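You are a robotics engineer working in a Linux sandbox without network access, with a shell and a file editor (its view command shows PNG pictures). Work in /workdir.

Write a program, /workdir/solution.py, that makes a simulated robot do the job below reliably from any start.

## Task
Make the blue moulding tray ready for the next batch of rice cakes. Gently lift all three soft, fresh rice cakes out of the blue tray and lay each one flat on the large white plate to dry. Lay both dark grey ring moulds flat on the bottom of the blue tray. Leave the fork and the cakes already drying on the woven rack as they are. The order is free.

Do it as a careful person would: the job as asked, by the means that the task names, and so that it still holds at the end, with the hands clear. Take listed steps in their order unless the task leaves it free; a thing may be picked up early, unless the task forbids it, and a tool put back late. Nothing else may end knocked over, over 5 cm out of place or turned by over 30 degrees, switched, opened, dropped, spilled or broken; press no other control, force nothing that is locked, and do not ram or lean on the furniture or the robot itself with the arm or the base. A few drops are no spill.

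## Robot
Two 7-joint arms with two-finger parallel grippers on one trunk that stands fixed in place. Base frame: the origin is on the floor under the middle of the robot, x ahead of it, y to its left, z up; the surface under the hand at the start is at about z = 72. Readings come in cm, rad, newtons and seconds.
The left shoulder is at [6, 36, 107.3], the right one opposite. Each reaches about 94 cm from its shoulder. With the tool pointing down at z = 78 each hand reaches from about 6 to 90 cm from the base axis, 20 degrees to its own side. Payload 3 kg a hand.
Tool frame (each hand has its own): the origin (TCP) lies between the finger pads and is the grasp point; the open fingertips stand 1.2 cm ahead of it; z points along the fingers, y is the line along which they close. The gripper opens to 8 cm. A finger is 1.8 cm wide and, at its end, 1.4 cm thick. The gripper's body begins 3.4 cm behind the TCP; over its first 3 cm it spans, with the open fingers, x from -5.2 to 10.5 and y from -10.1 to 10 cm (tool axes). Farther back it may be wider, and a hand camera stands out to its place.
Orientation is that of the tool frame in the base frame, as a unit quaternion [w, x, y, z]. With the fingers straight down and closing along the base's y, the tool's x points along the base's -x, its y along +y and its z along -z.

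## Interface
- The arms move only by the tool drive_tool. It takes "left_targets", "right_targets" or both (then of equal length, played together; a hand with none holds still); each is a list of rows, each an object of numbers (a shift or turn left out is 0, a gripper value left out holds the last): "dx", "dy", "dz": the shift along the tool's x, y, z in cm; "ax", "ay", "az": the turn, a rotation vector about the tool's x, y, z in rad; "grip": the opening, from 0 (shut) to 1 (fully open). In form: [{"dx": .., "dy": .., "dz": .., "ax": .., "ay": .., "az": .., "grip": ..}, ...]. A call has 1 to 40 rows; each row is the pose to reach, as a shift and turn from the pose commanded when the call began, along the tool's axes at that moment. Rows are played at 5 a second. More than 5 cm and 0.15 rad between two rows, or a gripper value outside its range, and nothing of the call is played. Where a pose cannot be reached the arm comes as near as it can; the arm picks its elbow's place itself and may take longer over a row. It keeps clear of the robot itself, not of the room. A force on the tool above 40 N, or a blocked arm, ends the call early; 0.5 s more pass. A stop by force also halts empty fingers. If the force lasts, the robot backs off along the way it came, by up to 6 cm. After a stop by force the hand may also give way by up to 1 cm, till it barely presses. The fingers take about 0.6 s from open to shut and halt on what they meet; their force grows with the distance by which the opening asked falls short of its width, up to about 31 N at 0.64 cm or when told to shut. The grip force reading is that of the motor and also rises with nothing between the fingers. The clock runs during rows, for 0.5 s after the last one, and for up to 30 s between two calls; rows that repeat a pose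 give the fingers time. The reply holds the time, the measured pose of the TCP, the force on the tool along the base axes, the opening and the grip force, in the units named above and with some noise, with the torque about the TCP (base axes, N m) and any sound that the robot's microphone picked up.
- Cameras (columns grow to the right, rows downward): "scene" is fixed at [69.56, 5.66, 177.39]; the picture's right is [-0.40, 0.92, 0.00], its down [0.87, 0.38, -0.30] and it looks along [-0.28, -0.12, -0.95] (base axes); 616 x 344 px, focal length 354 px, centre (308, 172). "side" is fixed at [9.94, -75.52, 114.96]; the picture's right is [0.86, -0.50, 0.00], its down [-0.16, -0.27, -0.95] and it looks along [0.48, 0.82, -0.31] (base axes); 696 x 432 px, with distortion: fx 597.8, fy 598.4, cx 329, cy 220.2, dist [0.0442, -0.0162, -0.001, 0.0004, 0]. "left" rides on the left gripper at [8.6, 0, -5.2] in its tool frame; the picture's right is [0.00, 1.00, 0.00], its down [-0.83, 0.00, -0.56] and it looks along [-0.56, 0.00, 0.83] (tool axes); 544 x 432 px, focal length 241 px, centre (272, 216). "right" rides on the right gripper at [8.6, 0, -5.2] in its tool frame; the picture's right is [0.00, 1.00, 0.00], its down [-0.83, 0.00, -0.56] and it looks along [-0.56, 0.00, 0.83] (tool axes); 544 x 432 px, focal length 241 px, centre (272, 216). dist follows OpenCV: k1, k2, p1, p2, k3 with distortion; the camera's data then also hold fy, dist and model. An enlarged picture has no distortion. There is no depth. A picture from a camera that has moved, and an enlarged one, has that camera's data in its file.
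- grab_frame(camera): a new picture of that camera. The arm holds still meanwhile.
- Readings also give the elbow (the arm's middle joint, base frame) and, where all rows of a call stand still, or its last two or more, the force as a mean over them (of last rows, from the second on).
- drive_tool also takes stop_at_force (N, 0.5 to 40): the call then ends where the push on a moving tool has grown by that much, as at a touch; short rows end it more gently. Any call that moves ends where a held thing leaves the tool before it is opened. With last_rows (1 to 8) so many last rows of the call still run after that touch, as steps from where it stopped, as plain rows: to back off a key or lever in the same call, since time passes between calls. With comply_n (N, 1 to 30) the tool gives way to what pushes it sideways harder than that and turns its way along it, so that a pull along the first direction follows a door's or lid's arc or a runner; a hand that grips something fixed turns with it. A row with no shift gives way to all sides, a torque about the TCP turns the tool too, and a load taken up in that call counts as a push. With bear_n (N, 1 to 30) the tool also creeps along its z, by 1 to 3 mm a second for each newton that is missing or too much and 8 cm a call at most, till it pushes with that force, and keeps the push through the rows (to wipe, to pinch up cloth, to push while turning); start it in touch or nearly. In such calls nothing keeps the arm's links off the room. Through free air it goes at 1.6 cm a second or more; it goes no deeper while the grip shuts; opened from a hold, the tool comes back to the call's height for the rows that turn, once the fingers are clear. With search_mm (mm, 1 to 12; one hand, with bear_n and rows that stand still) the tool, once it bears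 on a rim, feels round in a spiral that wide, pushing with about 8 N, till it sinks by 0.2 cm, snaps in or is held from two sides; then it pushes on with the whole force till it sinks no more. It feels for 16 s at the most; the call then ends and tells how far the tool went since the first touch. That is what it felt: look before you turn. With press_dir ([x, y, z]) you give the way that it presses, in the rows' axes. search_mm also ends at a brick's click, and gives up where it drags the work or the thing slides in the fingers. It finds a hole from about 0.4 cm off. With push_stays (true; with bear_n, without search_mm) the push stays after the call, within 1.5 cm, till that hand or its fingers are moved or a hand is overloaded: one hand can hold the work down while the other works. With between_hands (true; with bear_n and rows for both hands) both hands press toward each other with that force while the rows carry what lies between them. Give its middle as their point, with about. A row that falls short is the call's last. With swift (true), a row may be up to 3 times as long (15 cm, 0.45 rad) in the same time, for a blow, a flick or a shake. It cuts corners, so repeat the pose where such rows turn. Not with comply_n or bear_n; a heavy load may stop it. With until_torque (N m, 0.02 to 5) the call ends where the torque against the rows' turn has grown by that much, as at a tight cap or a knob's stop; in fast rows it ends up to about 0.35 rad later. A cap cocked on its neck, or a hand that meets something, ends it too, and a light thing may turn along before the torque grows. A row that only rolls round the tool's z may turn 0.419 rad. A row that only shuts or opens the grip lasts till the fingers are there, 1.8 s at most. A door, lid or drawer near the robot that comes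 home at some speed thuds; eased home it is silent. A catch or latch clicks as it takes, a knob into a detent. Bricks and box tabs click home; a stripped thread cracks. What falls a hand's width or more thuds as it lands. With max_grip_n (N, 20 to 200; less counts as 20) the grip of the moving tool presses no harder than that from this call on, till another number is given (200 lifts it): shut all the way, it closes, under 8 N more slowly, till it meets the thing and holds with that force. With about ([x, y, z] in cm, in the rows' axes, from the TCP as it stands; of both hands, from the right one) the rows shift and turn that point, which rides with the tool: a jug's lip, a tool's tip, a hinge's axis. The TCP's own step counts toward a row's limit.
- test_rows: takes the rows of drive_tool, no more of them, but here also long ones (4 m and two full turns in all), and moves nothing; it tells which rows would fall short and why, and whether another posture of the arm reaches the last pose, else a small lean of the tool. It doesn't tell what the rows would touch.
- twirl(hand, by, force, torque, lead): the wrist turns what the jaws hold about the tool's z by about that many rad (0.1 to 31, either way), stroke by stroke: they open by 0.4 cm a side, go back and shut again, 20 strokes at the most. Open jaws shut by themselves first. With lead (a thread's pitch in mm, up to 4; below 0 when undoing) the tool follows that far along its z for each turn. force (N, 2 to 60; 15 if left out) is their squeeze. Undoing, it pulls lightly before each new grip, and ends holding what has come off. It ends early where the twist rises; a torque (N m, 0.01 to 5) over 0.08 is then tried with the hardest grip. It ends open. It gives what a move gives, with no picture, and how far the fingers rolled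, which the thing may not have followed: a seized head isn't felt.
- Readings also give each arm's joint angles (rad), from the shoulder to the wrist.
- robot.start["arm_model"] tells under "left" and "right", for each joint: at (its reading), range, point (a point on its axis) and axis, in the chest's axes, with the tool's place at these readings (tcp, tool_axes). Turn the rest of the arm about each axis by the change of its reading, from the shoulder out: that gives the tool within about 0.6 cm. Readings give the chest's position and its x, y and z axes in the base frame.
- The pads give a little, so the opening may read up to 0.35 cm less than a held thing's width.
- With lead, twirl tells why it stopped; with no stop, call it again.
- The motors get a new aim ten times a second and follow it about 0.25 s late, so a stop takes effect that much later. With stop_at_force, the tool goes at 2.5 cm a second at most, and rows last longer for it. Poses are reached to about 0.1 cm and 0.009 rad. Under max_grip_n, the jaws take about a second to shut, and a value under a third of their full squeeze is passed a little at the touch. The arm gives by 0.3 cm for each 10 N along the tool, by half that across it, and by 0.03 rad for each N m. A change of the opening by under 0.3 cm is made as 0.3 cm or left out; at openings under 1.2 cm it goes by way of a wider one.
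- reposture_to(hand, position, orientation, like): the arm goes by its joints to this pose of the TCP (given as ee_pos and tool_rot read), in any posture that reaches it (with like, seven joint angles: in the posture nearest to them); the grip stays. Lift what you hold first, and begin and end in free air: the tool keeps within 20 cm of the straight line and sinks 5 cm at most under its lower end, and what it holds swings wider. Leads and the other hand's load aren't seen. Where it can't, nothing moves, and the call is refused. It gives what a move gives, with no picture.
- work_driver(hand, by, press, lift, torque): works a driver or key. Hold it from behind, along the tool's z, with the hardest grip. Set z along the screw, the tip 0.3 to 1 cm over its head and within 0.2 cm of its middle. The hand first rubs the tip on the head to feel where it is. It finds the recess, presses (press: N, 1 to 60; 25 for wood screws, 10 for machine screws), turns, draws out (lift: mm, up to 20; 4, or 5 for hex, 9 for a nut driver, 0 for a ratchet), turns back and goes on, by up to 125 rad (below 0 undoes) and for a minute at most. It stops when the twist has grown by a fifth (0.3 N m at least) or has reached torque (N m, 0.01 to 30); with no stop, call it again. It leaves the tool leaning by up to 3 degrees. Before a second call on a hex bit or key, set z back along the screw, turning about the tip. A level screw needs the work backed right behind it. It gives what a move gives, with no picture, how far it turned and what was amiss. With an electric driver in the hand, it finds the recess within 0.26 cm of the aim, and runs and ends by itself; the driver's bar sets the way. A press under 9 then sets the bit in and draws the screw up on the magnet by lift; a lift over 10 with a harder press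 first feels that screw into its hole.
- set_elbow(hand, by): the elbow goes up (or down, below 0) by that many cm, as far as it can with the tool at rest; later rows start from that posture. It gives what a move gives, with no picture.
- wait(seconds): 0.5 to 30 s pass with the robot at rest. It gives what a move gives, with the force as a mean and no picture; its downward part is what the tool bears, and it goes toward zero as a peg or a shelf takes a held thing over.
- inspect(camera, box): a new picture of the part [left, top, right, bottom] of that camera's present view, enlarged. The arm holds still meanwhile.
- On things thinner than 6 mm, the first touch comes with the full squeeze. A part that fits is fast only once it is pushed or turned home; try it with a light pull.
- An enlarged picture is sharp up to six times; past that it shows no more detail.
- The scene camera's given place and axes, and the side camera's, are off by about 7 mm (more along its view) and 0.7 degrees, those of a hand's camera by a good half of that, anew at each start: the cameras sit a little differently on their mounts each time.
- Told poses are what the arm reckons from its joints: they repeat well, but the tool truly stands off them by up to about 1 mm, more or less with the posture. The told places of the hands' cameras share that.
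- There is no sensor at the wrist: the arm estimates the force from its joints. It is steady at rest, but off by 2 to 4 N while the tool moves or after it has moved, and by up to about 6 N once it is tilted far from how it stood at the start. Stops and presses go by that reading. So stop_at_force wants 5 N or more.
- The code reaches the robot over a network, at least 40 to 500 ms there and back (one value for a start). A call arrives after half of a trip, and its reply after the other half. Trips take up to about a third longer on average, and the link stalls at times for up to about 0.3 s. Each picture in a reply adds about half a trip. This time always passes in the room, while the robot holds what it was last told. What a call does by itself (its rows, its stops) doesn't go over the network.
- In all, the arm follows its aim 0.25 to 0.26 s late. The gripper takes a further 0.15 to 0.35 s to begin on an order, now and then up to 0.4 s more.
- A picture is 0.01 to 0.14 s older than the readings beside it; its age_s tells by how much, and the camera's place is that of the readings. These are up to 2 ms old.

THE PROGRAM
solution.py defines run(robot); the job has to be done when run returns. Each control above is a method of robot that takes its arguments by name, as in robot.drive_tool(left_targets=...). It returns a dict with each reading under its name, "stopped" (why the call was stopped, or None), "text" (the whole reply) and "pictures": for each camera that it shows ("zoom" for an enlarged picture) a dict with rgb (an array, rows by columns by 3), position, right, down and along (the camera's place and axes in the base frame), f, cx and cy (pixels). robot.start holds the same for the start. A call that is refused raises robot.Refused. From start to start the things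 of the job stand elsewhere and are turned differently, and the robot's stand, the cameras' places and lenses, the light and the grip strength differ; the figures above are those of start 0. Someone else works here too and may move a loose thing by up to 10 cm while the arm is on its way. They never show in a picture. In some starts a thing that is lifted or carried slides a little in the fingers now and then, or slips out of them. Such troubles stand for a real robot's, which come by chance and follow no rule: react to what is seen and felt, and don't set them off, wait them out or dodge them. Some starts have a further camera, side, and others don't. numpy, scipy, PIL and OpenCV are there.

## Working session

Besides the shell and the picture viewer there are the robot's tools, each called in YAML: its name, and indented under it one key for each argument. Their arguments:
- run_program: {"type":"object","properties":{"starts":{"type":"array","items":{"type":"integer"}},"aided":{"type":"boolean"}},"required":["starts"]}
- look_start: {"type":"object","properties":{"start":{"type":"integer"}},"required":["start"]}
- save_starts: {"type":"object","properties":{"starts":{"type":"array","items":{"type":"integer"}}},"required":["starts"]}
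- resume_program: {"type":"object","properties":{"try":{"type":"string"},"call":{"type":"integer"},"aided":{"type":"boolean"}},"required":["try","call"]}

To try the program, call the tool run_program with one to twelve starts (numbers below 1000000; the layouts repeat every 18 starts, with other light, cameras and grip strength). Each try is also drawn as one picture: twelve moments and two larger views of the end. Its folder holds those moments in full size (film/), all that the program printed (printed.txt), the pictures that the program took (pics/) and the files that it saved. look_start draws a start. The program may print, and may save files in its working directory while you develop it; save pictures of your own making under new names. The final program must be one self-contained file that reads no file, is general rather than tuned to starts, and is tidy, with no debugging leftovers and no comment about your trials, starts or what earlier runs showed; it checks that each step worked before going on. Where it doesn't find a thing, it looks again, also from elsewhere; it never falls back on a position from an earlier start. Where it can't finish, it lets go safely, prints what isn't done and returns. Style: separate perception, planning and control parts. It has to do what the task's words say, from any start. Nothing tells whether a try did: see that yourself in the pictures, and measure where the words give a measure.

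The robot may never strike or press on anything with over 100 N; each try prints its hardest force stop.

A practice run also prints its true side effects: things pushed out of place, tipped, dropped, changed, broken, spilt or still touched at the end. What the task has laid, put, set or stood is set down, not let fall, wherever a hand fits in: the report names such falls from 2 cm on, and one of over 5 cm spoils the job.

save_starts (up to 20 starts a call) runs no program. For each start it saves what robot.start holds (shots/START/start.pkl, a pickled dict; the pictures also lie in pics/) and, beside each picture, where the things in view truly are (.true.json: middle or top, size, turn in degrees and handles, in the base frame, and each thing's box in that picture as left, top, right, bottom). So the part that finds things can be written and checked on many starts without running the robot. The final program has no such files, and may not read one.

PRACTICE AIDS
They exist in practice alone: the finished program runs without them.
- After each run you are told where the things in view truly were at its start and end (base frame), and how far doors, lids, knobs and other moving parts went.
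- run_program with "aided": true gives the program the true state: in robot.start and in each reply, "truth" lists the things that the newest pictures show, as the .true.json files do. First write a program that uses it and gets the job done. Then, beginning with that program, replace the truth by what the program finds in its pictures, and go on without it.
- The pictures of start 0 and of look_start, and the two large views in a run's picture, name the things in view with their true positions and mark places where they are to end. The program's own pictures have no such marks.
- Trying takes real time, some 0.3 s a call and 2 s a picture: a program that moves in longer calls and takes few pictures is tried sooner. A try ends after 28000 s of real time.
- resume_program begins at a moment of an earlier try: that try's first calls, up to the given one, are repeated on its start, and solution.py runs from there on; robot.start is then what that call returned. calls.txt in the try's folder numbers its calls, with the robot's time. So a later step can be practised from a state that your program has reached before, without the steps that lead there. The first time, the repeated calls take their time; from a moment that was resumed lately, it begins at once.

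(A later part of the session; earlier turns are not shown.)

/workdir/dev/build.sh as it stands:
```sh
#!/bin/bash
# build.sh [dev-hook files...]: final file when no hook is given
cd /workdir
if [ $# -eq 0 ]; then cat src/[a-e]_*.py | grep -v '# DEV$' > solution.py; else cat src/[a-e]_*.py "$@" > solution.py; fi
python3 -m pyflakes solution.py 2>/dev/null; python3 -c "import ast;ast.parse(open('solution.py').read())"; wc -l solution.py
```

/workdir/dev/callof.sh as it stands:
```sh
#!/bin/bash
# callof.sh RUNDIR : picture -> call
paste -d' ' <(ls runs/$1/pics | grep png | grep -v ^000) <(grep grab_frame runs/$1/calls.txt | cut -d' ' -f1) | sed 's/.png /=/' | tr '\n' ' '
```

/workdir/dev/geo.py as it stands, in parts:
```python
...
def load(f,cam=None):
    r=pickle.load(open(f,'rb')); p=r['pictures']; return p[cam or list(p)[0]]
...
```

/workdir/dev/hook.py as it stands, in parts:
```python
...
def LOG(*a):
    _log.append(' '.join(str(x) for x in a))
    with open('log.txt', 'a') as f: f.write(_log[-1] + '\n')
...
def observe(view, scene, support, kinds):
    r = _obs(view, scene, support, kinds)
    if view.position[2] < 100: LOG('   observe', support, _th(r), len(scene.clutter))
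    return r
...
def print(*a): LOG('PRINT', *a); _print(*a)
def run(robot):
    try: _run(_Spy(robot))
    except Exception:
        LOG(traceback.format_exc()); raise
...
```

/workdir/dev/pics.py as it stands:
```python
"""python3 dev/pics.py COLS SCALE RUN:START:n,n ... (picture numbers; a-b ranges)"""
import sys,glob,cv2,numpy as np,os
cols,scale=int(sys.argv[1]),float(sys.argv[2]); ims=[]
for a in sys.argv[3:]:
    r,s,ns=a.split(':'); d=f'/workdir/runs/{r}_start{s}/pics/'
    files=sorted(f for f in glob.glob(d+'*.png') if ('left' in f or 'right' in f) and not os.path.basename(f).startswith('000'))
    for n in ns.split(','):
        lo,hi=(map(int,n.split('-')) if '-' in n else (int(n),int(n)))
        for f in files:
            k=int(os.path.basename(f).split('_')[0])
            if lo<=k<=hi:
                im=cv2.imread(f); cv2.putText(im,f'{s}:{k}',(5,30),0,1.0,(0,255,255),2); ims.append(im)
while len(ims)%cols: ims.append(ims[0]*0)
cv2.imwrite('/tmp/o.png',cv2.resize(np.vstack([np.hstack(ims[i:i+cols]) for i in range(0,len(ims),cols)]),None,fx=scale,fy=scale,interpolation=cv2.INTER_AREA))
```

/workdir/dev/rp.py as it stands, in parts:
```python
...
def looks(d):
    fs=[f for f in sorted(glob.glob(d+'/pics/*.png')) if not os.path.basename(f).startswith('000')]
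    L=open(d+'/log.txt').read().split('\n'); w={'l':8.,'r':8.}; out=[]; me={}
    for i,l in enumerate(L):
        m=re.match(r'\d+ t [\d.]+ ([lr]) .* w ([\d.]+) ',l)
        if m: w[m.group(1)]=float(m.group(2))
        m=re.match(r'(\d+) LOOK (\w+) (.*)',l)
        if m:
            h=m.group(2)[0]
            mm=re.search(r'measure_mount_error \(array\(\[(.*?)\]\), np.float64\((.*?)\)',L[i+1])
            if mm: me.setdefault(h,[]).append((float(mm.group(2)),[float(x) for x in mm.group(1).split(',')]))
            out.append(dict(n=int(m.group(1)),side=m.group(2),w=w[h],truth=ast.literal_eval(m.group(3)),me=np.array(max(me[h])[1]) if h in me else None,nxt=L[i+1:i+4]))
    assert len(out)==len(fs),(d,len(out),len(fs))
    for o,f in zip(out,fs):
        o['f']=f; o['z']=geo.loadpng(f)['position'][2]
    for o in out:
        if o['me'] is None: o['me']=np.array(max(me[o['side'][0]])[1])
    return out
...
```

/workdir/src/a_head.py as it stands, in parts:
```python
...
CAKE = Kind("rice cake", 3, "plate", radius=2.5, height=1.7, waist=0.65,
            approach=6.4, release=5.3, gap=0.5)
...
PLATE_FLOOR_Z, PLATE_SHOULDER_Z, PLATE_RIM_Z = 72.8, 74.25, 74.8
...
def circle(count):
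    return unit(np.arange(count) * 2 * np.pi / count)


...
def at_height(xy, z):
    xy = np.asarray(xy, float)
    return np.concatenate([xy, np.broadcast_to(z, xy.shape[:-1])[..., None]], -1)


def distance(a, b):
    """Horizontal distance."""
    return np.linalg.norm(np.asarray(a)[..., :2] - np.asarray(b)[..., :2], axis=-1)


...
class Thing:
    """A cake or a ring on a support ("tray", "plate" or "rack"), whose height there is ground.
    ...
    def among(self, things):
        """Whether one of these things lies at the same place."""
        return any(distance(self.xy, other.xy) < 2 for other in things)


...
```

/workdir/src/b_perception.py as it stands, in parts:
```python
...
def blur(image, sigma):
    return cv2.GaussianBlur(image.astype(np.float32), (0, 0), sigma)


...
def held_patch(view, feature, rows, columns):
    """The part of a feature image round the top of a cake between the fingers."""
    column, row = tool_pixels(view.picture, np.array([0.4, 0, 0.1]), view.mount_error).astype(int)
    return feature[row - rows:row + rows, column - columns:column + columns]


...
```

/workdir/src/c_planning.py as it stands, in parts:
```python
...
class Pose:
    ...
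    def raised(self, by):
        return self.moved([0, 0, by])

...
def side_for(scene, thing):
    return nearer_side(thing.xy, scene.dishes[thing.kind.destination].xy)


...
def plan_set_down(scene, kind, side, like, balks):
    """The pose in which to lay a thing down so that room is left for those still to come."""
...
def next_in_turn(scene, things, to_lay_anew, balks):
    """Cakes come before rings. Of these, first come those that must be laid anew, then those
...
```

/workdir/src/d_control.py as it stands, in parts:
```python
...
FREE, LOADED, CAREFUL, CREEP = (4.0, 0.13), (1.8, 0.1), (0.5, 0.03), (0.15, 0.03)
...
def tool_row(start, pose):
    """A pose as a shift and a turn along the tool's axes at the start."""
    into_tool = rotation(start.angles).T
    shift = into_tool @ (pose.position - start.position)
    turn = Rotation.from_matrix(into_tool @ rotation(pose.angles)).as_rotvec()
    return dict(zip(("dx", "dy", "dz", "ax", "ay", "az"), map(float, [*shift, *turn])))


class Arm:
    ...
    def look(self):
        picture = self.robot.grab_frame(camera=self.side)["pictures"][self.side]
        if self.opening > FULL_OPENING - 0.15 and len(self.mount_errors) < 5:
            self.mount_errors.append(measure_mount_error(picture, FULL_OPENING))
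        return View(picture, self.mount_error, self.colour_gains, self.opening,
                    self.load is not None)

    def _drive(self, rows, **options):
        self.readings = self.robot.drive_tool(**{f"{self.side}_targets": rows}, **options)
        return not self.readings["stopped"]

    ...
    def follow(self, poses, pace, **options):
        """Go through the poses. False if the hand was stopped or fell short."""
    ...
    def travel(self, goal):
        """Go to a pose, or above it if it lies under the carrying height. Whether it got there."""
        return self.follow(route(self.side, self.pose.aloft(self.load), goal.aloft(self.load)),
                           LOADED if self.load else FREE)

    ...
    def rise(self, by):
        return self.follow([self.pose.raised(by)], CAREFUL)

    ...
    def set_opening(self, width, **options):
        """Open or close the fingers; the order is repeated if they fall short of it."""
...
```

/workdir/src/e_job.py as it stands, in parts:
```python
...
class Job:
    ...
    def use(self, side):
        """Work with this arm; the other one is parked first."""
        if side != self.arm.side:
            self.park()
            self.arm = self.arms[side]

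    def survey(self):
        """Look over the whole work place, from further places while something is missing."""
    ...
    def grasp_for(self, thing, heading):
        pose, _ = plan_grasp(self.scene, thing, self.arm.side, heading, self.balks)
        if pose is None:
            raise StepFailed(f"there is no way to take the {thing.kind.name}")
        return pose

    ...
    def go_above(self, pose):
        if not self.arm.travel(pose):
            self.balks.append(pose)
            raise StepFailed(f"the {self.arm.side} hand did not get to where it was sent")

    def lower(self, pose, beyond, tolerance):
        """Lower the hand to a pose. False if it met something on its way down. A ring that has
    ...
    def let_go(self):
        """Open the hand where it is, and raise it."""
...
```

```bash
cd /workdir; grep -v -E "LOOK|measure_m|read_scene|plan_set" runs/053_start166/log.txt | sed 's/ J \[.*\]  / /; s/np.float64//g; s/array//g' | cut -c1-210 | sed -n 4,70p; rm /tmp/o.png; python3 dev/pics.py 3 0.9 053:166:133-175
```

```text
   plan_grasp (Pose(position=([64.12, -5.4 , 75.9 ]), angles=([-1.2, -0. ,  0. ])), (0.2727233358812041)) cpu 0.1
   plan_grasp (Pose(position=([64.12, -5.4 , 75.9 ]), angles=([ 1.2, -0. ,  0. ])), (0.23672333588120537)) cpu 0.1
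6 t 208.2 r 15  [64.05, -5.29, 80.76] [1.2 0.  0. ] F [2.3, -0.9, -0.8] w 7.94 0.0 
   observe plate [('rice', 'plate', '[79.56 -7.56]', 0.96), ('rice', 'plate', '[64.3  -5.13]', 0.96)] 543
   plan_grasp (Pose(position=([64.3 , -5.13, 75.88]), angles=([ 1.35, -0.  ,  0.  ])), (0.17105692003937625)) cpu 0.1
8 t 210.7 r 1  [64.05, -5.3, 80.74] [1.2 0.  0. ] F [3.1, -0.6, 0.0] w 6.44 0.1 
9 t 212.6 r 5  [64.31, -5.2, 80.74] [1.36 0.   0.  ] F [1.8, 0.6, -0.1] w 6.44 0.0 
10 t 215.6 r 11 {'stop_at_force': 10} [64.33, -5.09, 77.13] [ 1.35 -0.01  0.  ] F [0.4, 0.6, -2.9] w 6.44 0.0 
11 t 219.7 r 16 {'stop_at_force': 5} [64.3, -5.13, 75.23] [ 1.36  0.   -0.  ] F [-1.9, 0.1, -0.9] w 6.44 0.0 J [ 0.28  0.83  0.22  1.72 -0.28  0.61 -0.7 ] stopped in row 16 (right hand): the force on the tool c
12 t 222.3 r 1  [64.31, -5.07, 75.31] [ 1.36  0.   -0.01] F [0.3, 0.2, 2.3] w 4.62 0.1 
13 t 223.7 r 1  [64.34, -5.07, 75.36] [ 1.36  0.   -0.01] F [2.6, 1.7, 1.7] w 3.95 0.6 
14 t 225.7 r 6  [64.31, -5.12, 76.38] [ 1.36  0.   -0.  ] F [0.7, 0.6, -1.9] w 3.92 0.2 
16 t 228.0 r 5  [64.29, -5.14, 77.08] [ 1.36  0.   -0.  ] F [0.8, -1.0, -2.2] w 3.92 0.0 
grain 0.89
NCC 0.64 [-16   0]
18 t 229.9 r 1  [64.28, -5.14, 77.11] [ 1.36  0.   -0.  ] F [0.8, -0.7, -3.4] w 5.32 0.1 
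19 t 232.5 r 9  [64.27, -5.14, 79.63] [ 1.36  0.   -0.  ] F [1.9, 0.3, 0.2] w 5.32 0.0 
20 t 234.1 r 4  [64.27, -5.09, 80.77] [ 1.36  0.   -0.  ] F [1.5, 1.2, -1.9] w 5.32 0.3 
21 t 235.6 r 1  [64.26, -5.07, 80.78] [ 1.36  0.   -0.  ] F [1.4, 1.3, -1.8] w 8.01 0.1 
PRINT Looking again: the rice cake is not held well enough to be carried.
22 t 239.4 r 15  [63.1, -3.08, 105.96] [-0.   -0.09 -0.  ] F [3.1, 2.2, -3.0] w 8.01 0.0 
24 t 242.7 r 9  [41.31, -4.97, 104.2] [ 0.   -0.35  0.  ] F [1.1, 0.4, -1.2] w 8.01 0.0 
   plan_grasp (Pose(position=([64.17, -5.42, 75.88]), angles=([-1.35, -0.  ,  0.  ])), (0.32314572339650566)) cpu 0.1
   plan_grasp (Pose(position=([64.17, -5.42, 75.88]), angles=([ 1.8, -0. ,  0. ])), (0.34114572339650695)) cpu 0.1
26 t 249.7 r 20  [64.02, -5.48, 80.7] [1.8  0.   0.01] F [-2.5, 0.8, -0.9] w 8.01 0.0 
   observe plate [('rice', 'plate', '[76.47 -1.22]', 0.94), ('rice', 'plate', '[64.23 -5.37]', 0.88)] 552
   plan_grasp (Pose(position=([64.23, -5.37, 75.87]), angles=([ 1.8, -0. ,  0. ])), (0.16984730106647383)) cpu 0.1
28 t 252.0 r 1  [64.06, -5.48, 80.72] [1.8  0.   0.01] F [-0.1, -0.2, -1.7] w 6.4 0.0 
29 t 253.6 r 4  [64.21, -5.44, 80.81] [ 1.8  0.  -0. ] F [0.9, 0.6, -0.3] w 6.4 0.0 
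30 t 256.6 r 11 {'stop_at_force': 10} [64.26, -5.3, 77.04] [ 1.8  -0.01 -0.  ] F [2.1, 0.3, -0.4] w 6.4 0.0 
31 t 260.6 r 16 {'stop_at_force': 5} [64.24, -5.46, 75.22] [ 1.81  0.   -0.  ] F [-0.4, 0.3, -2.6] w 6.4 0.1 
32 t 262.9 r 1  [64.23, -5.45, 75.31] [ 1.8  0.  -0. ] F [2.2, 2.6, 1.3] w 4.44 0.1 
33 t 264.1 r 1  [64.27, -5.45, 75.33] [ 1.8   0.   -0.01] F [2.8, 1.2, 0.9] w 3.78 1.2 
34 t 266.1 r 6  [64.25, -5.42, 76.39] [ 1.8   0.01 -0.  ] F [2.8, 1.0, -4.1] w 3.74 0.5 
36 t 268.4 r 5  [64.21, -5.43, 77.12] [ 1.8   0.01 -0.  ] F [0.8, 1.3, -2.2] w 3.74 0.1 
grain 1.42
NCC 0.67 [-16  -2]
38 t 270.3 r 1  [64.22, -5.43, 77.12] [ 1.8   0.01 -0.  ] F [0.9, 1.4, -2.1] w 5.35 0.1 
39 t 273.0 r 9  [64.23, -5.36, 79.64] [ 1.8   0.01 -0.  ] F [2.2, 1.0, -2.5] w 5.35 0.0 
40 t 274.6 r 4  [64.21, -5.4, 80.71] [ 1.8   0.01 -0.  ] F [1.0, 1.0, -1.4] w 5.35 0.1 
41 t 275.8 r 1  [64.2, -5.39, 80.71] [ 1.8   0.01 -0.  ] F [0.9, 1.0, -1.4] w 8.01 0.1 
PRINT Looking again: the rice cake is not held well enough to be carried.
42 t 280.2 r 18  [63.15, -2.89, 105.91] [ 0.  -0.1  0. ] F [2.4, 0.1, -1.6] w 8.01 0.1 
44 t 283.3 r 9  [41.3, -4.94, 104.2] [-0.01 -0.34 -0.01] F [1.1, 2.6, -1.9] w 8.01 0.1 
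46 t 288.9 r 15  [60.1, -44.95, 104.72] [-0.   -0.01  0.  ] F [1.2, 0.4, -1.7] w 8.01 0.1 
PRINT Not done: a rice cake does not lie well in the plate; a ring mould does not lie well in the tray; a ring mould does not lie well in the tray.
```

View /tmp/o.png

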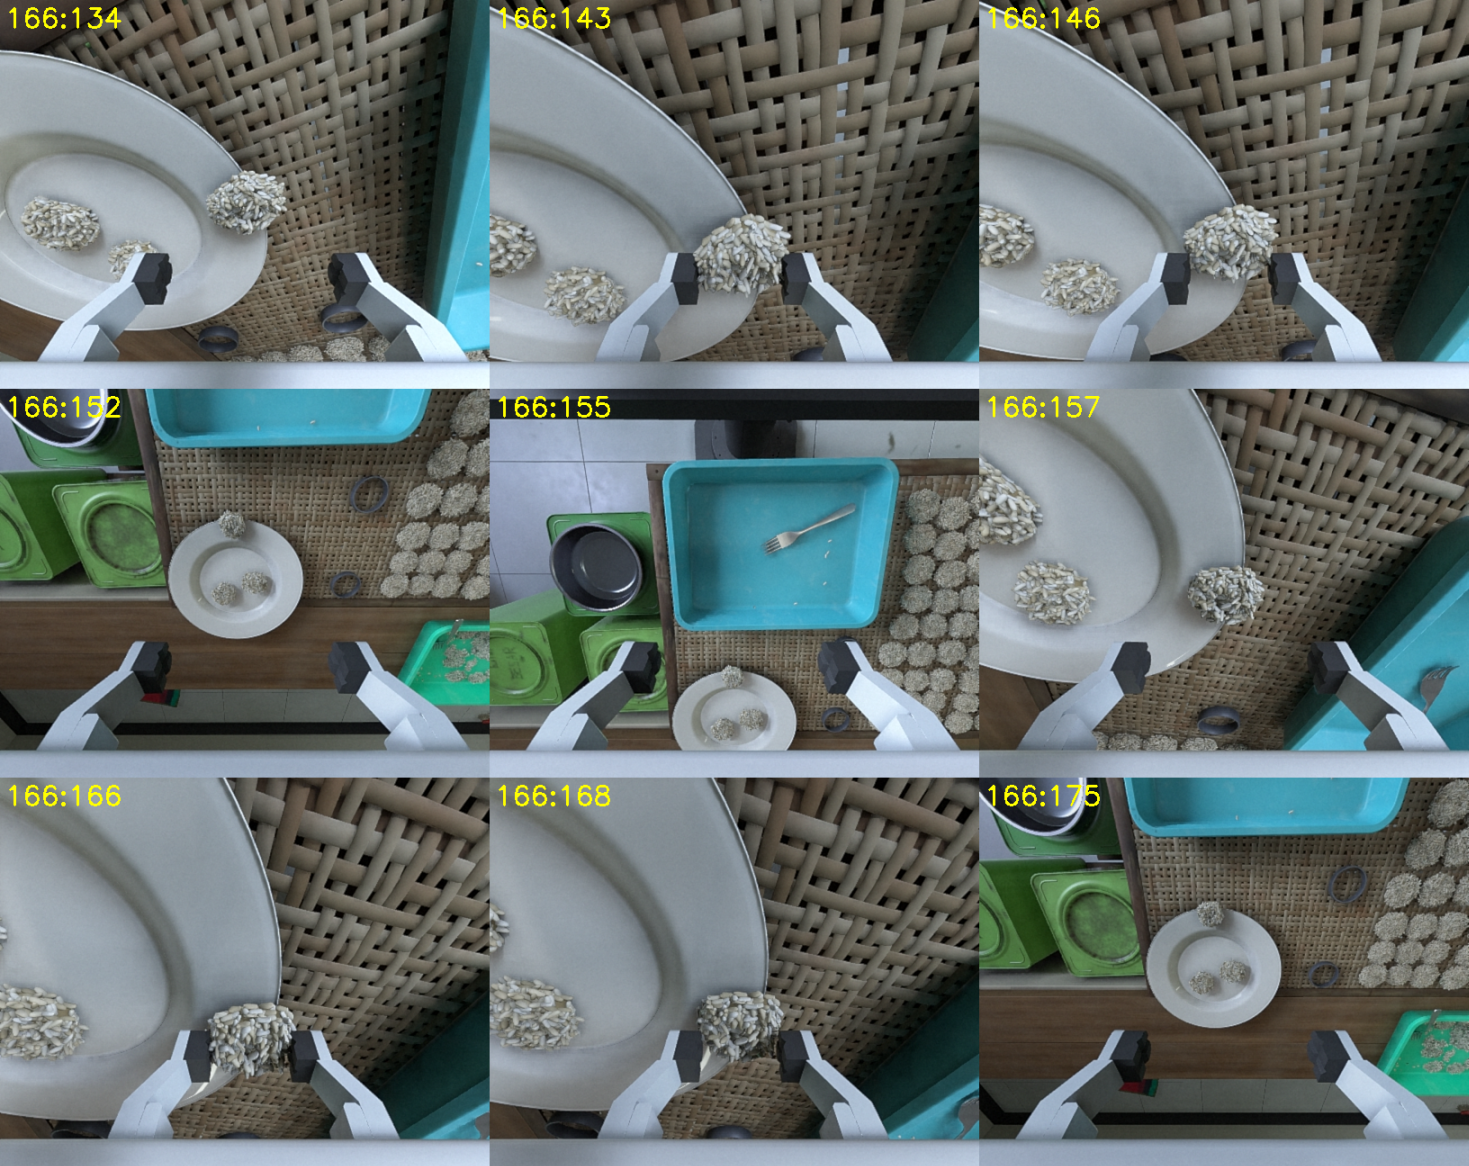

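```bash
cd /workdir; cat dev/exp_crush.py; ls -d runs/051*; for d in runs/051*; do grep -E " t " $d/log.txt | sed 's/ J \[.*//' | awk '{print $1,$3,$(NF-1),$NF}' | sed -n 6,60p | tr '\n' ';'; echo; done; cat dev/exp_hold.py
```

```text
def _run(robot):
    job = Job(robot); job.use('right'); arm = job.arm; r = robot.r
    def cake_truth(xy):
        rep = r.grab_frame(camera='right')
        c = min((t for t in rep['truth'] if t['name'] == 'fresh rice cake'), key=lambda t: distance(t['centre'], xy))
        return {k: v for k, v in c.items() if k not in ('name', 'box')}
    job.survey()
    xy = job.scene.dishes['plate'].xy
    w = {72: 3.2, 75: 2.4, 65: 1.2}[min((72, 75, 65), key=lambda x: abs(x - xy[0]))]
    things = [t for t in job.waiting() if t.kind is CAKE and t.support == 'tray']
    thing = next_in_turn(job.scene, things, [], [])
    thing, pose = job.approach(thing)
    arm.set_opening(CAKE.approach); job.go_above(pose); job.lower(pose, 0.7, 0.6)
    _print('before', cake_truth(pose.position))
    for x in np.arange(4.8, w - 0.01, -0.4):
        arm.set_opening(x)
        rs = [r.wait(seconds=0.5) for _ in range(2)]
        _print(round(x, 1), 'read', rs[-1]['right_width'], 'force', [x['right_finger_force'] for x in rs], rs[-1]['text'][-60:].replace('\n', '|') if 'sound' in rs[-1]['text'] else '')
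    _print('held', cake_truth(pose.position))
    arm.set_opening(6.4); r.wait(seconds=2)
    _print('after', cake_truth(pose.position))
    arm.rise(3); arm.follow([arm.pose.aloft()], LOADED); arm.set_opening(8); arm.look(); job.park()
runs/051_start160
runs/051_start162
runs/051_start163
9 17.1 6.39 0.0;10 21.0 6.39 0.0;11 24.3 6.39 0.1;12 25.9 4.8 0.5;13 30.6 4.23 0.2;14 34.2 3.93 0.5;15 37.9 3.45 1.1;16 41.7 3.09 0.7;17 45.8 6.36 0.1;18 51.5 6.36 0.1;19 53.5 6.36 0.0;20 54.8 7.98 0.0;22 59.2 7.98 0.0;
9 14.4 6.39 0.0;10 18.2 6.39 0.1;11 21.4 6.39 0.0;12 22.5 4.8 0.1;13 25.8 4.32 0.3;14 33.4 4.02 0.6;15 36.7 3.54 0.6;16 39.8 3.15 0.9;17 43.0 2.79 0.5;18 46.1 2.4 1.3;19 49.2 2.04 1.4;20 52.4 1.59 1.5;21 55.5 1.26 3.5;22 59.3 6.42 0.1;23 64.5 6.42 0.1;24 66.2 6.42 0.0;25 67.2 8.01 0.0;27 71.6 8.01 0.1;
9 19.5 6.4 0.1;10 23.6 6.4 0.2;11 27.0 6.4 0.1;12 29.1 4.8 0.0;13 34.2 4.42 0.4;14 38.9 4.04 0.0;15 47.7 3.64 0.2;16 52.6 3.19 0.0;17 57.5 2.84 0.4;18 62.2 2.4 0.1;19 67.4 6.4 0.0;20 73.9 6.4 0.2;21 76.0 6.4 0.0;22 77.5 8.0 0.1;24 82.5 8.0 0.0;

def _run(robot):
    seed = int(abs(robot.start['right_ee_pos'][0] * 100 + robot.start['left_ee_pos'][1] * 1000))
    rng = np.random.default_rng(seed)
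    job = Job(robot); job.use('right'); arm = job.arm
    def cake_truth(xy):
        rep = robot.r.grab_frame(camera='right')
        c = min((t for t in rep['truth'] if t['name'] == 'fresh rice cake'), key=lambda t: distance(t['centre'], xy))
        return c
    for k in range(3):
        job.survey()
        things = [t for t in job.waiting() if t.kind is CAKE and t.support == 'tray']
        try:
            thing, side, pose = job.choose(things); thing, pose = job.approach(thing, pose)
        except StepFailed as e:
            LOG('fail', e); continue
        w = [4.55, 4.35, 4.15][(k + seed) % 3]
        arm.set_opening(CAKE.approach); job.lower(pose)
        c0 = cake_truth(pose.position); z0 = arm.pose.position[2]
        arm.set_opening(w); arm.load = CAKE; job.scene.things.remove(thing)
        job.grip_view = arm.look(); wr = arm.opening
        rel = lambda: round(cake_truth(arm.pose.position)['centre'][2] - arm.pose.position[2] - (c0['centre'][2] - z0), 2)
        arm.rise(1.6); r1 = rel(); job.holds(arm.look())
        r2 = r3 = c1 = None
        if r1 > -1.2:
            hover = plan_set_down(job.scene, CAKE, 'right', pose.angles, [])
            arm.follow([arm.pose.aloft()], LOADED); r2 = rel()
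            arm.travel(hover); r3 = rel(); view = arm.look(); job.holds(view)
            pl = find_plate(view)
            if pl and distance(pl.xy, job.scene.dishes['plate'].xy) > 2: job.scene.dishes['plate'] = pl; hover = plan_set_down(job.scene, CAKE, 'right', hover.angles, [])
            job.lower(hover)
        job.let_go(None)
        c1 = cake_truth(arm.pose.position)
        LOG('RESULT w', w, wr, 'angles', pose.angles, 'z-tcp', round(c0['centre'][2] - z0, 2), 'off', (np.array(c0['centre'][:2]) - pose.position[:2]), 'sag', r1, r2, r3, 'top', round(c0['top_z'] - c0['centre'][2], 1), round(c1['top_z'] - c1['centre'][2], 1), c1['centre'])
    arm.travel(park_pose('right'))
```

```bash
cd /workdir; ls -la /tmp/lifts.pkl; cat dev/lifts.py | head -30; python3 - <<'EOF'
import pickle,numpy as np
np.set_printoptions(precision=2,suppress=True,linewidth=200)
R=pickle.load(open('/tmp/lifts.pkl','rb'))
print(len(R),R[0])
C=[r for r in R if r[2][1]<0.35 and r[2][0]>0.55 and r[5]<100]
print(len(C))
for name,k in (('lift',2),('carry',3),('down',4)):
    a=np.array([r[k][1] for r in C]); print(name,np.percentile(a,[10,50,75,90,95,98,100]))
for r in sorted(C,key=lambda r:-r[3][1])[:14]: print(r[0],r[1],*(np.array(x) for x in r[2:5]))
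EOF
```

```text
-rw-r--r-- 1 agent agent 30847 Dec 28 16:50 /tmp/lifts.pkl
"""pairs of lift pictures of unlogged runs: python3 dev/lifts.py RUN..."""
exec(open('/workdir/dev/rp.py').read())
import cv2,json
def pairs(d):
    fs=[f for f in sorted(glob.glob(d+'/pics/*.png')) if not os.path.basename(f).startswith('000')]
    P=[json.load(open(f[:-3]+'json')) for f in fs]
    for i in range(len(fs)-1):
        dp=np.subtract(P[i+1]['position'],P[i]['position'])
        if abs(dp[2]-0.7)<0.15 and np.hypot(*dp[:2])<0.3: yield fs[0],fs[i-1],fs[i],fs[i+1],fs[i+2]
if __name__=='__main__':
  for r in sys.argv[1:]:
    for d in sorted(glob.glob(f'/workdir/runs/{r}_start*')):
        out=[]; me=None
        for f0,fh,a,b,c in pairs(d):
            if me is None: me=measure_mount_error(geo.loadpng(f0),8.0)[0]
            va,vb,vc=(View(geo.loadpng(f),me,4.0,True) for f in (a,b,c))
            out.append('%s:%.2f/%.2f'%(os.path.basename(a)[:3],cake_slide(va,vb),cake_slide(vb,vc)))
        print(d[-11:],*out)
239 ('034_start106', '019', (0.928249716758728, 0.09803921568627452, 1.5422775789881351), (0.9074826836585999, 0.09803921568627452, 1.574912846193104), (0.9764590859413147, 0.0, 1.4707617679096139), 85.8807821793717, 81.68167328843485)
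216
lift [0.05 0.1  0.1  0.15 0.15 0.15 0.15]
carry [0.   0.07 0.15 0.18 0.2  0.27 1.48]
down [0.   0.   0.   0.02 0.05 0.1  1.48]
049_start166 112 [0.94 0.1  1.56] [0.24 1.48 0.1 ] [0.7  1.48 0.16]
047_start157 088 [0.91 0.1  1.35] [0.22 1.32 0.16] [0.42 1.11 0.11]
034_start113 091 [0.86 0.1  1.05] [0.38 0.97 1.15] [0.94 0.   1.08]
035_start119 088 [0.91 0.15 1.28] [0.38 0.29 1.7 ] [0.97 0.   1.6 ]
046_start149 057 [0.98 0.05 1.81] [0.41 0.28 1.28] [0.94 0.   1.21]
034_start113 057 [0.98 0.05 1.41] [0.44 0.25 0.95] [0.98 0.   0.97]
038_start139 093 [0.94 0.1  1.45] [0.38 0.25 1.34] [0.97 0.   1.28]
047_start156 088 [0.88 0.1  1.15] [0.34 0.22 1.49] [0.99 0.   1.45]
035_start117 090 [0.95 0.1  1.66] [0.53 0.2  1.33] [0.98 0.   1.3 ]
037_start132 089 [0.94 0.1  1.76] [0.6  0.2  1.38] [0.97 0.05 1.39]
038_start136 092 [0.94 0.15 1.58] [0.59 0.2  1.48] [0.99 0.   1.45]
038_start139 019 [0.94 0.05 1.13] [0.5  0.2  1.73] [0.99 0.   1.78]
046_start147 088 [0.88 0.1  1.19] [0.35 0.2  1.12] [0.92 0.   1.09]
047_start151 089 [0.94 0.15 1.65] [0.56 0.2  1.46] [0.97 0.   1.38]
```

```bash
cd /workdir; cat > dev/exp_ab.py <<'EOF'

def _ncc(a, b):
    l = cv2.matchTemplate(held_patch(b, blur(b.light, 1.0), 50, 45), held_patch(a, blur(a.light, 1.0), 20, 30), cv2.TM_CCOEFF_NORMED)
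    s = np.unravel_index(l.argmax(), l.shape) - np.array(l.shape) // 2
    return round(float(l.max()), 2), round(float(np.linalg.norm(s) / 20.4), 2)
VARIANTS = [(4.05,), (3.85,), (4.25,)]
def _run(robot):
    seed = int(abs(robot.start['right_ee_pos'][0] * 100 + robot.start['left_ee_pos'][1] * 1000))
    job = Job(robot); job.use('right'); r = robot.r
    last = {}
    g = r.grab_frame
    def grab(camera):
        last['rep'] = g(camera=camera); return last['rep']
    class R:
        def __getattr__(s, k): return grab if k == 'grab_frame' else getattr(r, k)
    robot.r = R()
    def truth(xy):
        return min((t for t in last['rep']['truth'] if t['name'] == 'fresh rice cake'), key=lambda t: distance(t['centre'], xy))
    job.survey()
    for k in range(3):
        things = [t for t in job.scene.things if t.kind is CAKE and t.support == 'tray']
        if not things: break
        thing = next_in_turn(job.scene, things, [], [])
        try:
            job.use(side_for(job.scene, thing)); arm = job.arm
            pose = job.grasp_for(thing, 0); job.go_above(pose)
            seen = [o for o in observe(arm.look(), job.scene, 'tray', [CAKE]) if o.among([thing])]
            thing = seen[0]; pose = job.grasp_for(thing, pose.angles[0])
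        except (StepFailed, IndexError) as e:
            LOG('fail', e); break
        c0 = truth(thing.xy)
        v = VARIANTS[(k + seed) % len(VARIANTS)]
        arm.set_opening(CAKE.approach); job.go_above(pose); job.lower(pose, 0.7, 0.6)
        job.scene.things.remove(thing); arm.load = CAKE
        W = []; F = []
        def note(): W.append(arm.opening); F.append(arm.readings[arm.side + '_finger_force'])
        arm.set_opening(v[0] + 0.45); note(); arm.set_opening(v[0]); note()
        z0 = arm.pose.position[2]; a = arm.look(); c1 = truth(thing.xy)
        rel = lambda: round(truth(arm.pose.position)['centre'][2] - arm.pose.position[2] - (c1['centre'][2] - z0), 2)
        arm.rise(1.9); note(); b = arm.look(); s1 = rel()
        up = lambda h: tool_row(arm.pose, arm.pose.raised(h))
        s2 = s3 = n2 = n3 = None
        if s1 > -1.2:
            arm._drive([up(h) for h in (5, 10, 10, 10)]); c = arm.look(); s2 = rel(); n2 = _ncc(b, c); note()
            if s2 > -2:
                arm._drive([up(h) for h in (14.9, 14.9, 14.9)], swift=True); d = arm.look(); s3 = rel(); n3 = _ncc(c, d); note()
        LOG('RESULT', dict(k=k, v=v, t=arm.readings['clock'], pitch=round(float(pose.angles[1]), 2), z0=round(float(z0), 2), c0={x: c0[x] for x in c0 if x in ('centre', 'top_z', 'size')}, top1=c1.get('top_z'), off=np.round(np.array(c0['centre'][:2]) - thing.xy, 2).tolist(), W=W, F=F, s=[s1, s2, s3], n=[_ncc(a, b), n2, n3]))
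        if s3 is not None and s3 > -2:
            p = plan_set_down(job.scene, CAKE, arm.side, pose.angles, [])
            arm.travel(p); arm.follow([p], LOADED); job.scene.things.append(Thing(CAKE, 'plate', p.position[:2], PLATE_FLOOR_Z))
            job.let_go()
        else:
            job.let_go(); v = arm.look()
            job.scene.clutter = np.concatenate([job.scene.clutter, at_height(np.array(truth(thing.xy)['centre'][:2]) + 2.3 * circle(30), 74.0)])
EOF
dev/build.sh dev/hook.py dev/exp_ab.py
```

```text
1486 solution.py
```

run_program:
  starts: [100,101,102,103]
  aided: true

```text
start 100: the program ran to its end; ended at 124 s after 68 calls; force stops 0; side effects: none; picture: runs/054_start100/film.png
truly, at the start (base frame, cm): fresh rice cake middle [38.3, -8.2, 73.0]; dinner plate middle [76.3, -10.2, 73.4], turned -98.0 degrees; fresh rice cake middle [44.4, -10.2, 73.0]; fresh rice cake middle [43.7, 0.1, 73.0]; ring mould middle [61.2, 11.0, 72.6], turned 44.0 degrees; blue tray top [38.8, -3.0, 72.3], turned -89.0 degrees; ring mould middle [76.8, 13.3, 72.6], turned 20.0 degrees; drying rice cake middle [60.6, 29.0, 72.7], turned -154.0 degrees; drying rice cake middle [67.1, 29.2, 72.7], turned -110.0 degrees; drying rice cake middle [60.3, 35.2, 72.7], turned -164.0 degrees; drying rice cake middle [67.0, 34.6, 72.7], turned -11.0 degrees; drying rice cake middle [60.7, 23.1, 72.7], turned 67.0 degrees; drying rice cake middle [67.0, 23.6, 72.7], turned 154.0 degrees; drying rice cake middle [54.2, 30.0, 72.7], turned 144.0 degrees; drying rice cake middle [72.3, 28.9, 72.8], turned -97.0 degrees; drying rice cake middle [72.3, 34.2, 72.8], turned 6.0 degrees
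truly, at the end (base frame, cm): fresh rice cake middle [74.5, -6.7, 73.4]; dinner plate middle [76.3, -10.2, 73.4], turned -98.0 degrees; fresh rice cake middle [74.5, -13.4, 73.4]; fresh rice cake middle [80.2, -9.9, 73.5]; ring mould middle [61.2, 11.0, 72.6], turned 44.0 degrees; blue tray top [38.9, -3.0, 72.3], turned -89.0 degrees; ring mould middle [76.8, 13.3, 72.6], turned 20.0 degrees; stained tin lid middle [69.8, -34.8, 65.7], turned -88.0 degrees; drying rice cake middle [62.3, 47.5, 72.7], turned -69.0 degrees; drying rice cake middle [61.4, 41.4, 72.7], turned 97.0 degrees; drying rice cake middle [55.9, 47.8, 72.7], turned -121.0 degrees; drying rice cake middle [55.0, 41.6, 72.8], turned 173.0 degrees; drying rice cake middle [67.4, 41.7, 72.7], turned -29.0 degrees; drying rice cake middle [60.4, 53.3, 72.7], turned 142.0 degrees; drying rice cake middle [67.9, 47.7, 72.7], turned -148.0 degrees; drying rice cake middle [60.3, 35.2, 72.7], turned -164.0 degrees

start 101: the program ran to its end; ended at 137 s after 68 calls; force stops 0; side effects: none; picture: runs/054_start101/film.png
truly, at the start (base frame, cm): fresh rice cake middle [34.8, -2.6, 73.0]; dinner plate middle [74.2, -3.0, 73.5], turned -80.0 degrees; fresh rice cake middle [40.4, -5.6, 73.0]; fresh rice cake middle [41.5, 4.7, 73.0]; ring mould middle [63.8, 18.2, 72.6], turned -50.0 degrees; blue tray top [36.2, 2.5, 72.3], turned -99.0 degrees; ring mould middle [74.5, 19.6, 72.8], turned 39.0 degrees; drying rice cake middle [55.7, 28.1, 72.7], turned 67.0 degrees; drying rice cake middle [49.4, 29.3, 72.7], turned -82.0 degrees; drying rice cake middle [62.0, 28.6, 72.7], turned 154.0 degrees; drying rice cake middle [55.6, 34.0, 72.7], turned -154.0 degrees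; drying rice cake middle [43.5, 30.5, 72.8], turned 43.0 degrees; drying rice cake middle [49.2, 35.1, 72.7], turned 144.0 degrees; drying rice cake middle [62.1, 34.2, 72.7], turned -110.0 degrees; drying rice cake middle [67.4, 28.7, 72.8], turned -113.0 degrees; drying rice cake middle [44.0, 36.1, 72.7], turned -156.0 degrees
truly, at the end (base frame, cm): fresh rice cake middle [76.2, -6.1, 73.5]; dinner plate middle [74.2, -3.0, 73.5], turned -80.0 degrees; fresh rice cake middle [70.5, -2.8, 73.4]; fresh rice cake middle [76.2, 0.7, 73.6]; ring mould middle [63.8, 18.2, 72.6], turned -50.0 degrees; blue tray top [36.2, 2.5, 72.3], turned -99.0 degrees; ring mould middle [74.5, 19.6, 72.8], turned 39.0 degrees; stained tin lid middle [64.8, -29.7, 65.7], turned -87.0 degrees; drying rice cake middle [62.4, 46.8, 72.7], turned -29.0 degrees; drying rice cake middle [56.4, 46.4, 72.7], turned 97.0 degrees; drying rice cake middle [72.7, 28.7, 72.8], turned 64.0 degrees; drying rice cake middle [67.4, 28.7, 72.8], turned -113.0 degrees; drying rice cake middle [62.0, 39.7, 72.7], turned -11.0 degrees; drying rice cake middle [55.3, 40.2, 72.7], turned -164.0 degrees; drying rice cake middle [67.8, 46.8, 72.7], turned -161.0 degrees; drying rice cake middle [57.3, 52.5, 72.7], turned -69.0 degrees

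start 102: the program ran to its end; ended at 133 s after 69 calls; force stops 0; side effects: none; picture: runs/054_start102/film.png
truly, at the start (base frame, cm): fresh rice cake middle [34.9, 2.8, 73.0]; dinner plate middle [79.0, -13.3, 73.5], turned 101.0 degrees; fresh rice cake middle [28.9, 4.9, 73.0]; fresh rice cake middle [29.4, -5.4, 73.0]; ring mould middle [55.6, 8.1, 72.6], turned 37.0 degrees; blue tray top [34.3, -2.4, 72.3], turned 90.0 degrees; ring mould middle [72.8, 13.0, 72.6], turned 165.0 degrees; drying rice cake middle [62.0, 34.6, 72.7], turned -11.0 degrees; drying rice cake middle [62.1, 29.2, 72.7], turned -110.0 degrees; drying rice cake middle [55.6, 29.0, 72.7], turned -154.0 degrees; drying rice cake middle [55.3, 35.2, 72.7], turned -164.0 degrees; drying rice cake middle [67.3, 34.2, 72.8], turned 6.0 degrees; drying rice cake middle [67.3, 28.9, 72.8], turned -97.0 degrees; drying rice cake middle [62.0, 23.6, 72.7], turned 154.0 degrees; drying rice cake middle [56.4, 41.4, 72.7], turned 97.0 degrees; drying rice cake middle [55.7, 23.1, 72.7], turned 67.0 degrees
truly, at the end (base frame, cm): fresh rice cake middle [81.9, -15.8, 73.4]; dinner plate middle [79.0, -13.3, 73.5], turned 101.0 degrees; fresh rice cake middle [75.7, -14.2, 73.6]; fresh rice cake middle [80.3, -9.9, 73.5]; ring mould middle [55.6, 8.1, 72.6], turned 37.0 degrees; blue tray top [34.4, -2.3, 72.3], turned 90.0 degrees; ring mould middle [72.8, 13.0, 72.6], turned 165.0 degrees; stained tin lid middle [64.8, -34.8, 65.7], turned -88.0 degrees; drying rice cake middle [57.3, 47.5, 72.7], turned -69.0 degrees; drying rice cake middle [62.4, 41.7, 72.7], turned -29.0 degrees; drying rice cake middle [62.9, 47.7, 72.7], turned -148.0 degrees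; drying rice cake middle [56.4, 41.4, 72.7], turned 97.0 degrees; drying rice cake middle [68.1, 47.0, 72.8], turned -69.0 degrees; drying rice cake middle [61.7, 53.3, 72.8], turned 67.0 degrees; drying rice cake middle [67.8, 41.8, 72.7], turned -161.0 degrees; drying rice cake middle [55.4, 53.3, 72.7], turned 142.0 degrees

start 103: the program ran to its end; ended at 119 s after 68 calls; force stops 0; side effects: none; picture: runs/054_start103/film.png
truly, at the start (base frame, cm): fresh rice cake middle [32.1, -4.2, 73.3]; dinner plate middle [76.2, -8.3, 73.4], turned 105.0 degrees; fresh rice cake middle [30.1, -10.3, 73.3]; fresh rice cake middle [40.9, -9.2, 73.2]; ring mould middle [50.9, 16.9, 72.6], turned -179.0 degrees; blue tray top [37.7, -4.5, 72.5], turned -177.0 degrees; ring mould middle [67.2, 14.0, 72.6], turned 80.0 degrees; drying rice cake middle [54.4, 24.3, 72.7], turned -82.0 degrees; drying rice cake middle [60.7, 23.1, 72.7], turned 67.0 degrees; drying rice cake middle [60.6, 29.0, 72.7], turned -154.0 degrees; drying rice cake middle [48.5, 25.5, 72.8], turned 43.0 degrees; drying rice cake middle [54.2, 30.0, 72.7], turned 144.0 degrees; drying rice cake middle [67.0, 23.6, 72.7], turned 154.0 degrees; drying rice cake middle [49.0, 31.1, 72.7], turned -156.0 degrees; drying rice cake middle [67.1, 29.2, 72.7], turned -110.0 degrees; drying rice cake middle [42.6, 24.7, 72.7], turned 112.0 degrees
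truly, at the end (base frame, cm): fresh rice cake middle [79.6, -8.5, 73.5]; dinner plate middle [76.2, -8.3, 73.4], turned 105.0 degrees; fresh rice cake middle [74.2, -11.8, 73.4]; fresh rice cake middle [74.3, -5.1, 73.4]; ring mould middle [50.9, 16.9, 72.6], turned -179.0 degrees; blue tray top [37.8, -4.6, 72.5], turned -177.0 degrees; ring mould middle [67.2, 14.0, 72.6], turned 80.0 degrees; stained tin lid middle [69.8, -34.8, 65.7], turned -88.0 degrees; drying rice cake middle [62.3, 47.5, 72.7], turned -69.0 degrees; drying rice cake middle [61.4, 41.4, 72.7], turned 97.0 degrees; drying rice cake middle [55.9, 47.8, 72.7], turned -121.0 degrees; drying rice cake middle [55.0, 41.6, 72.8], turned 173.0 degrees; drying rice cake middle [67.4, 41.7, 72.7], turned -29.0 degrees; drying rice cake middle [60.4, 53.3, 72.7], turned 142.0 degrees; drying rice cake middle [67.9, 47.7, 72.7], turned -148.0 degrees; fork middle [43.5, -0.6, 73.0], turned -152.0 degrees
```

```bash
cd /workdir; grep -h -E "RESULT|fail|Error" runs/054_*/log.txt | sed 's/np.float64//g; s/RESULT //' | cut -c1-330
```

```text
{'k': 0, 'v': (3.85,), 't': 32.2, 'pitch': -0.0, 'z0': 73.56, 'c0': {'centre': [43.7, 0.1, 73.0], 'top_z': 74.1}, 'top1': 74.2, 'off': [0.11, 0.09], 'W': [4.31, 3.73, 3.72, 3.71, 3.71], 'F': [0.9, 0.7, 0.1, 0.3, 0.4], 's': [(-0.14), (-0.19), (-0.25)], 'n': [(0.78, 0.34), (0.93, 0.1), (0.95, 0.05)]}
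{'k': 1, 'v': (4.25,), 't': 71.5, 'pitch': -0.0, 'z0': 73.57, 'c0': {'centre': [38.4, -8.2, 73.0], 'top_z': 74.0}, 'top1': 74.1, 'off': [-0.05, 0.01], 'W': [4.7, 4.11, 4.11, 4.11, 4.11], 'F': [0.1, 0.6, 0.1, 0.1, 0.3], 's': [(-0.2), (-0.17), (-0.18)], 'n': [(0.92, 0.25), (0.94, 0.05), (0.96, 0.05)]}
{'k': 2, 'v': (4.05,), 't': 109.0, 'pitch': 0.1, 'z0': 73.63, 'c0': {'centre': [44.4, -10.2, 73.0], 'top_z': 74.1}, 'top1': 74.1, 'off': [-0.22, 0.07], 'W': [4.5, 3.91, 3.91, 3.91, 3.91], 'F': [0.7, 0.5, 0.3, 0.1, 0.4], 's': [(-0.3), (-0.37), (-0.4)], 'n': [(0.78, 0.59), (0.87, 0.1), (0.84, 0.1)]}
{'k': 0, 'v': (4.25,), 't': 34.9, 'pitch': -0.0, 'z0': 73.56, 'c0': {'centre': [41.5, 4.7, 73.0], 'top_z': 74.1}, 'top1': 74.1, 'off': [0.23, 0.09], 'W': [4.69, 4.12, 4.1, 4.1, 4.1], 'F': [0.3, 0.4, 0.3, 0.3, 0.2], 's': [(-0.28), (-0.42), (-0.4)], 'n': [(0.66, 0.44), (0.93, 0.05), (0.96, 0.0)]}
{'k': 1, 'v': (4.05,), 't': 76.8, 'pitch': -0.0, 'z0': 73.58, 'c0': {'centre': [34.8, -2.6, 73.0], 'top_z': 74.0}, 'top1': 74.1, 'off': [0.11, -0.18], 'W': [4.5, 3.91, 3.91, 3.91, 3.91], 'F': [0.1, 0.5, 0.1, 0.5, 0.1], 's': [(-0.19), (-0.2), (-0.16)], 'n': [(0.9, 0.2), (0.96, 0.05), (0.98, 0.0)]}
{'k': 2, 'v': (3.85,), 't': 120.3, 'pitch': 0.0, 'z0': 73.64, 'c0': {'centre': [40.3, -5.6, 73.0], 'top_z': 74.1}, 'top1': 74.1, 'off': [-0.11, 0.03], 'W': [4.29, 3.72, 3.7, 3.7, 3.7], 'F': [0.1, 0.7, 0.7, 0.2, 0.2], 's': [(-0.23), (-0.3), (-0.3)], 'n': [(0.81, 0.25), (0.94, 0.1), (0.95, 0.05)]}
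{'k': 0, 'v': (4.25,), 't': 31.6, 'pitch': -0.0, 'z0': 73.53, 'c0': {'centre': [29.4, -5.4, 73.0], 'top_z': 74.1}, 'top1': 74.1, 'off': [-0.22, -0.06], 'W': [4.69, 4.09, 4.09, 4.09, 4.09], 'F': [0.1, 0.2, 0.1, 0.3, 0.7], 's': [(-0.21), (-0.31), (-0.3)], 'n': [(0.66, 0.39), (0.93, 0.1), (0.94, 0.05)]}
{'k': 1, 'v': (4.05,), 't': 72.7, 'pitch': -0.0, 'z0': 73.53, 'c0': {'centre': [34.9, 2.8, 73.0], 'top_z': 74.0}, 'top1': 74.1, 'off': [0.11, 0.05], 'W': [4.51, 3.92, 3.92, 3.92, 3.92], 'F': [0.0, 0.8, 0.5, 0.1, 0.5], 's': [(-0.19), (-0.23), (-0.15)], 'n': [(0.92, 0.16), (0.95, 0.05), (0.98, 0.0)]}
{'k': 2, 'v': (3.85,), 't': 116.1, 'pitch': -0.1, 'z0': 73.6, 'c0': {'centre': [28.9, 4.9, 73.0], 'top_z': 74.1}, 'top1': 74.2, 'off': [0.07, 0.02], 'W': [4.3, 3.71, 3.71, 3.71, 3.71], 'F': [0.1, 1.1, 0.5, 0.4, 0.2], 's': [(-0.18), (-0.31), (-0.23)], 'n': [(0.75, 0.25), (0.9, 0.05), (0.95, 0.05)]}
{'k': 0, 'v': (3.85,), 't': 29.3, 'pitch': -0.0, 'z0': 73.82, 'c0': {'centre': [32.1, -4.2, 73.3], 'top_z': 74.3}, 'top1': 74.4, 'off': [-0.25, -0.07], 'W': [4.3, 3.93, 3.84, 3.84, 3.84], 'F': [0.5, 0.4, 0.1, 0.3, 0.0], 's': [(-0.11), (-0.18), (-0.22)], 'n': [(0.9, 0.2), (0.95, 0.05), (0.95, 0.0)]}
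{'k': 1, 'v': (4.25,), 't': 66.2, 'pitch': -0.0, 'z0': 73.75, 'c0': {'centre': [40.9, -9.2, 73.2], 'top_z': 74.3}, 'top1': 74.3, 'off': [0.09, 0.14], 'W': [4.55, 4.08, 4.18, 4.18, 4.18], 'F': [0.1, 0.1, 0.4, 0.3, 0.2], 's': [(-0.3), (-0.33), (-0.45)], 'n': [(0.74, 0.5), (0.91, 0.1), (0.77, 0.49)]}
{'k': 2, 'v': (4.05,), 't': 103.1, 'pitch': -0.1, 'z0': 73.94, 'c0': {'centre': [30.1, -10.3, 73.3], 'top_z': 74.4}, 'top1': 74.5, 'off': [0.04, -0.3], 'W': [4.48, 3.9, 3.89, 3.89, 3.89], 'F': [0.2, 0.5, 0.2, 0.3, 0.5], 's': [(-0.25), (-0.23), (-0.3)], 'n': [(0.73, 0.35), (0.9, 0.05), (0.93, 0.05)]}
```

```bash
cd /workdir; python3 - <<'EOF'
import pickle,numpy as np,glob,os,subprocess
R=pickle.load(open('/tmp/lifts.pkl','rb'))
for r in R:
    if r[2][1]>=0.35 or r[2][0]<=0.55:
        d=r[0]; m=subprocess.run(['dev/callof.sh',d],capture_output=True,text=True).stdout.split()
        c=[x for x in m if x.startswith(r[1])]
        print(d,r[1],c,np.round(r[2],2))
EOF
sed -n 8,16p runs/049_start164/calls.txt
```

```text
034_start114 019 ['019_right=15'] [0.89 0.71 0.52]
034_start114 113 ['113_right=90'] [0.85 0.59 0.96]
035_start118 058 ['058_right=45'] [0.54 1.47 0.07]
038_start133 055 ['055_right=42'] [0.87 0.78 0.22]
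038_start133 081 ['081_right=62'] [0.9  0.79 0.19]
038_start137 197 ['197_left=164'] [0.84 0.69 0.47]
047_start152 053 ['053_right=42'] [0.25 0.35 0.38]
047_start152 079 ['079_right=63'] [0.89 0.69 0.34]
047_start152 135 ['135_right=110'] [0.9  0.69 0.18]
047_start157 114 ['114_right=90'] [0.8  0.69 0.36]
049_start164 056 ['056_right=43'] [0.87 0.74 0.26]
049_start165 054 ['054_right=42'] [0.46 1.14 0.4 ]
049_start166 088 ['088_right=69'] [0.37 0.1  0.28]
049_start166 141 ['141_right=114'] [0.84 0.75 0.96]
049_start166 168 ['168_right=138'] [0.95 0.5  0.14]
049_start166 190 ['190_right=158'] [0.91 0.59 0.13]
049_start166 212 ['212_right=178'] [0.49 1.23 0.3 ]
049_start167 092 ['092_right=72'] [0.88 0.69 0.95]
049_start167 115 ['115_right=92'] [0.93 0.69 0.33]
049_start167 138 ['138_right=112'] [0.66 0.57 0.67]
050_start173 089 ['089_right=70'] [0.91 0.59 1.81]
050_start174 088 ['088_right=69'] [0.75 0.73 0.8 ]
050_start174 112 ['112_right=89'] [0.92 0.59 0.56]
8 18.3 s drive_tool
9 22.2 s drive_tool
10 26.3 s drive_tool
11 29.3 s drive_tool
12 30.5 s drive_tool
13 32.3 s drive_tool
14 34.4 s drive_tool
15 34.8 s grab_frame
16 36.9 s drive_tool
```

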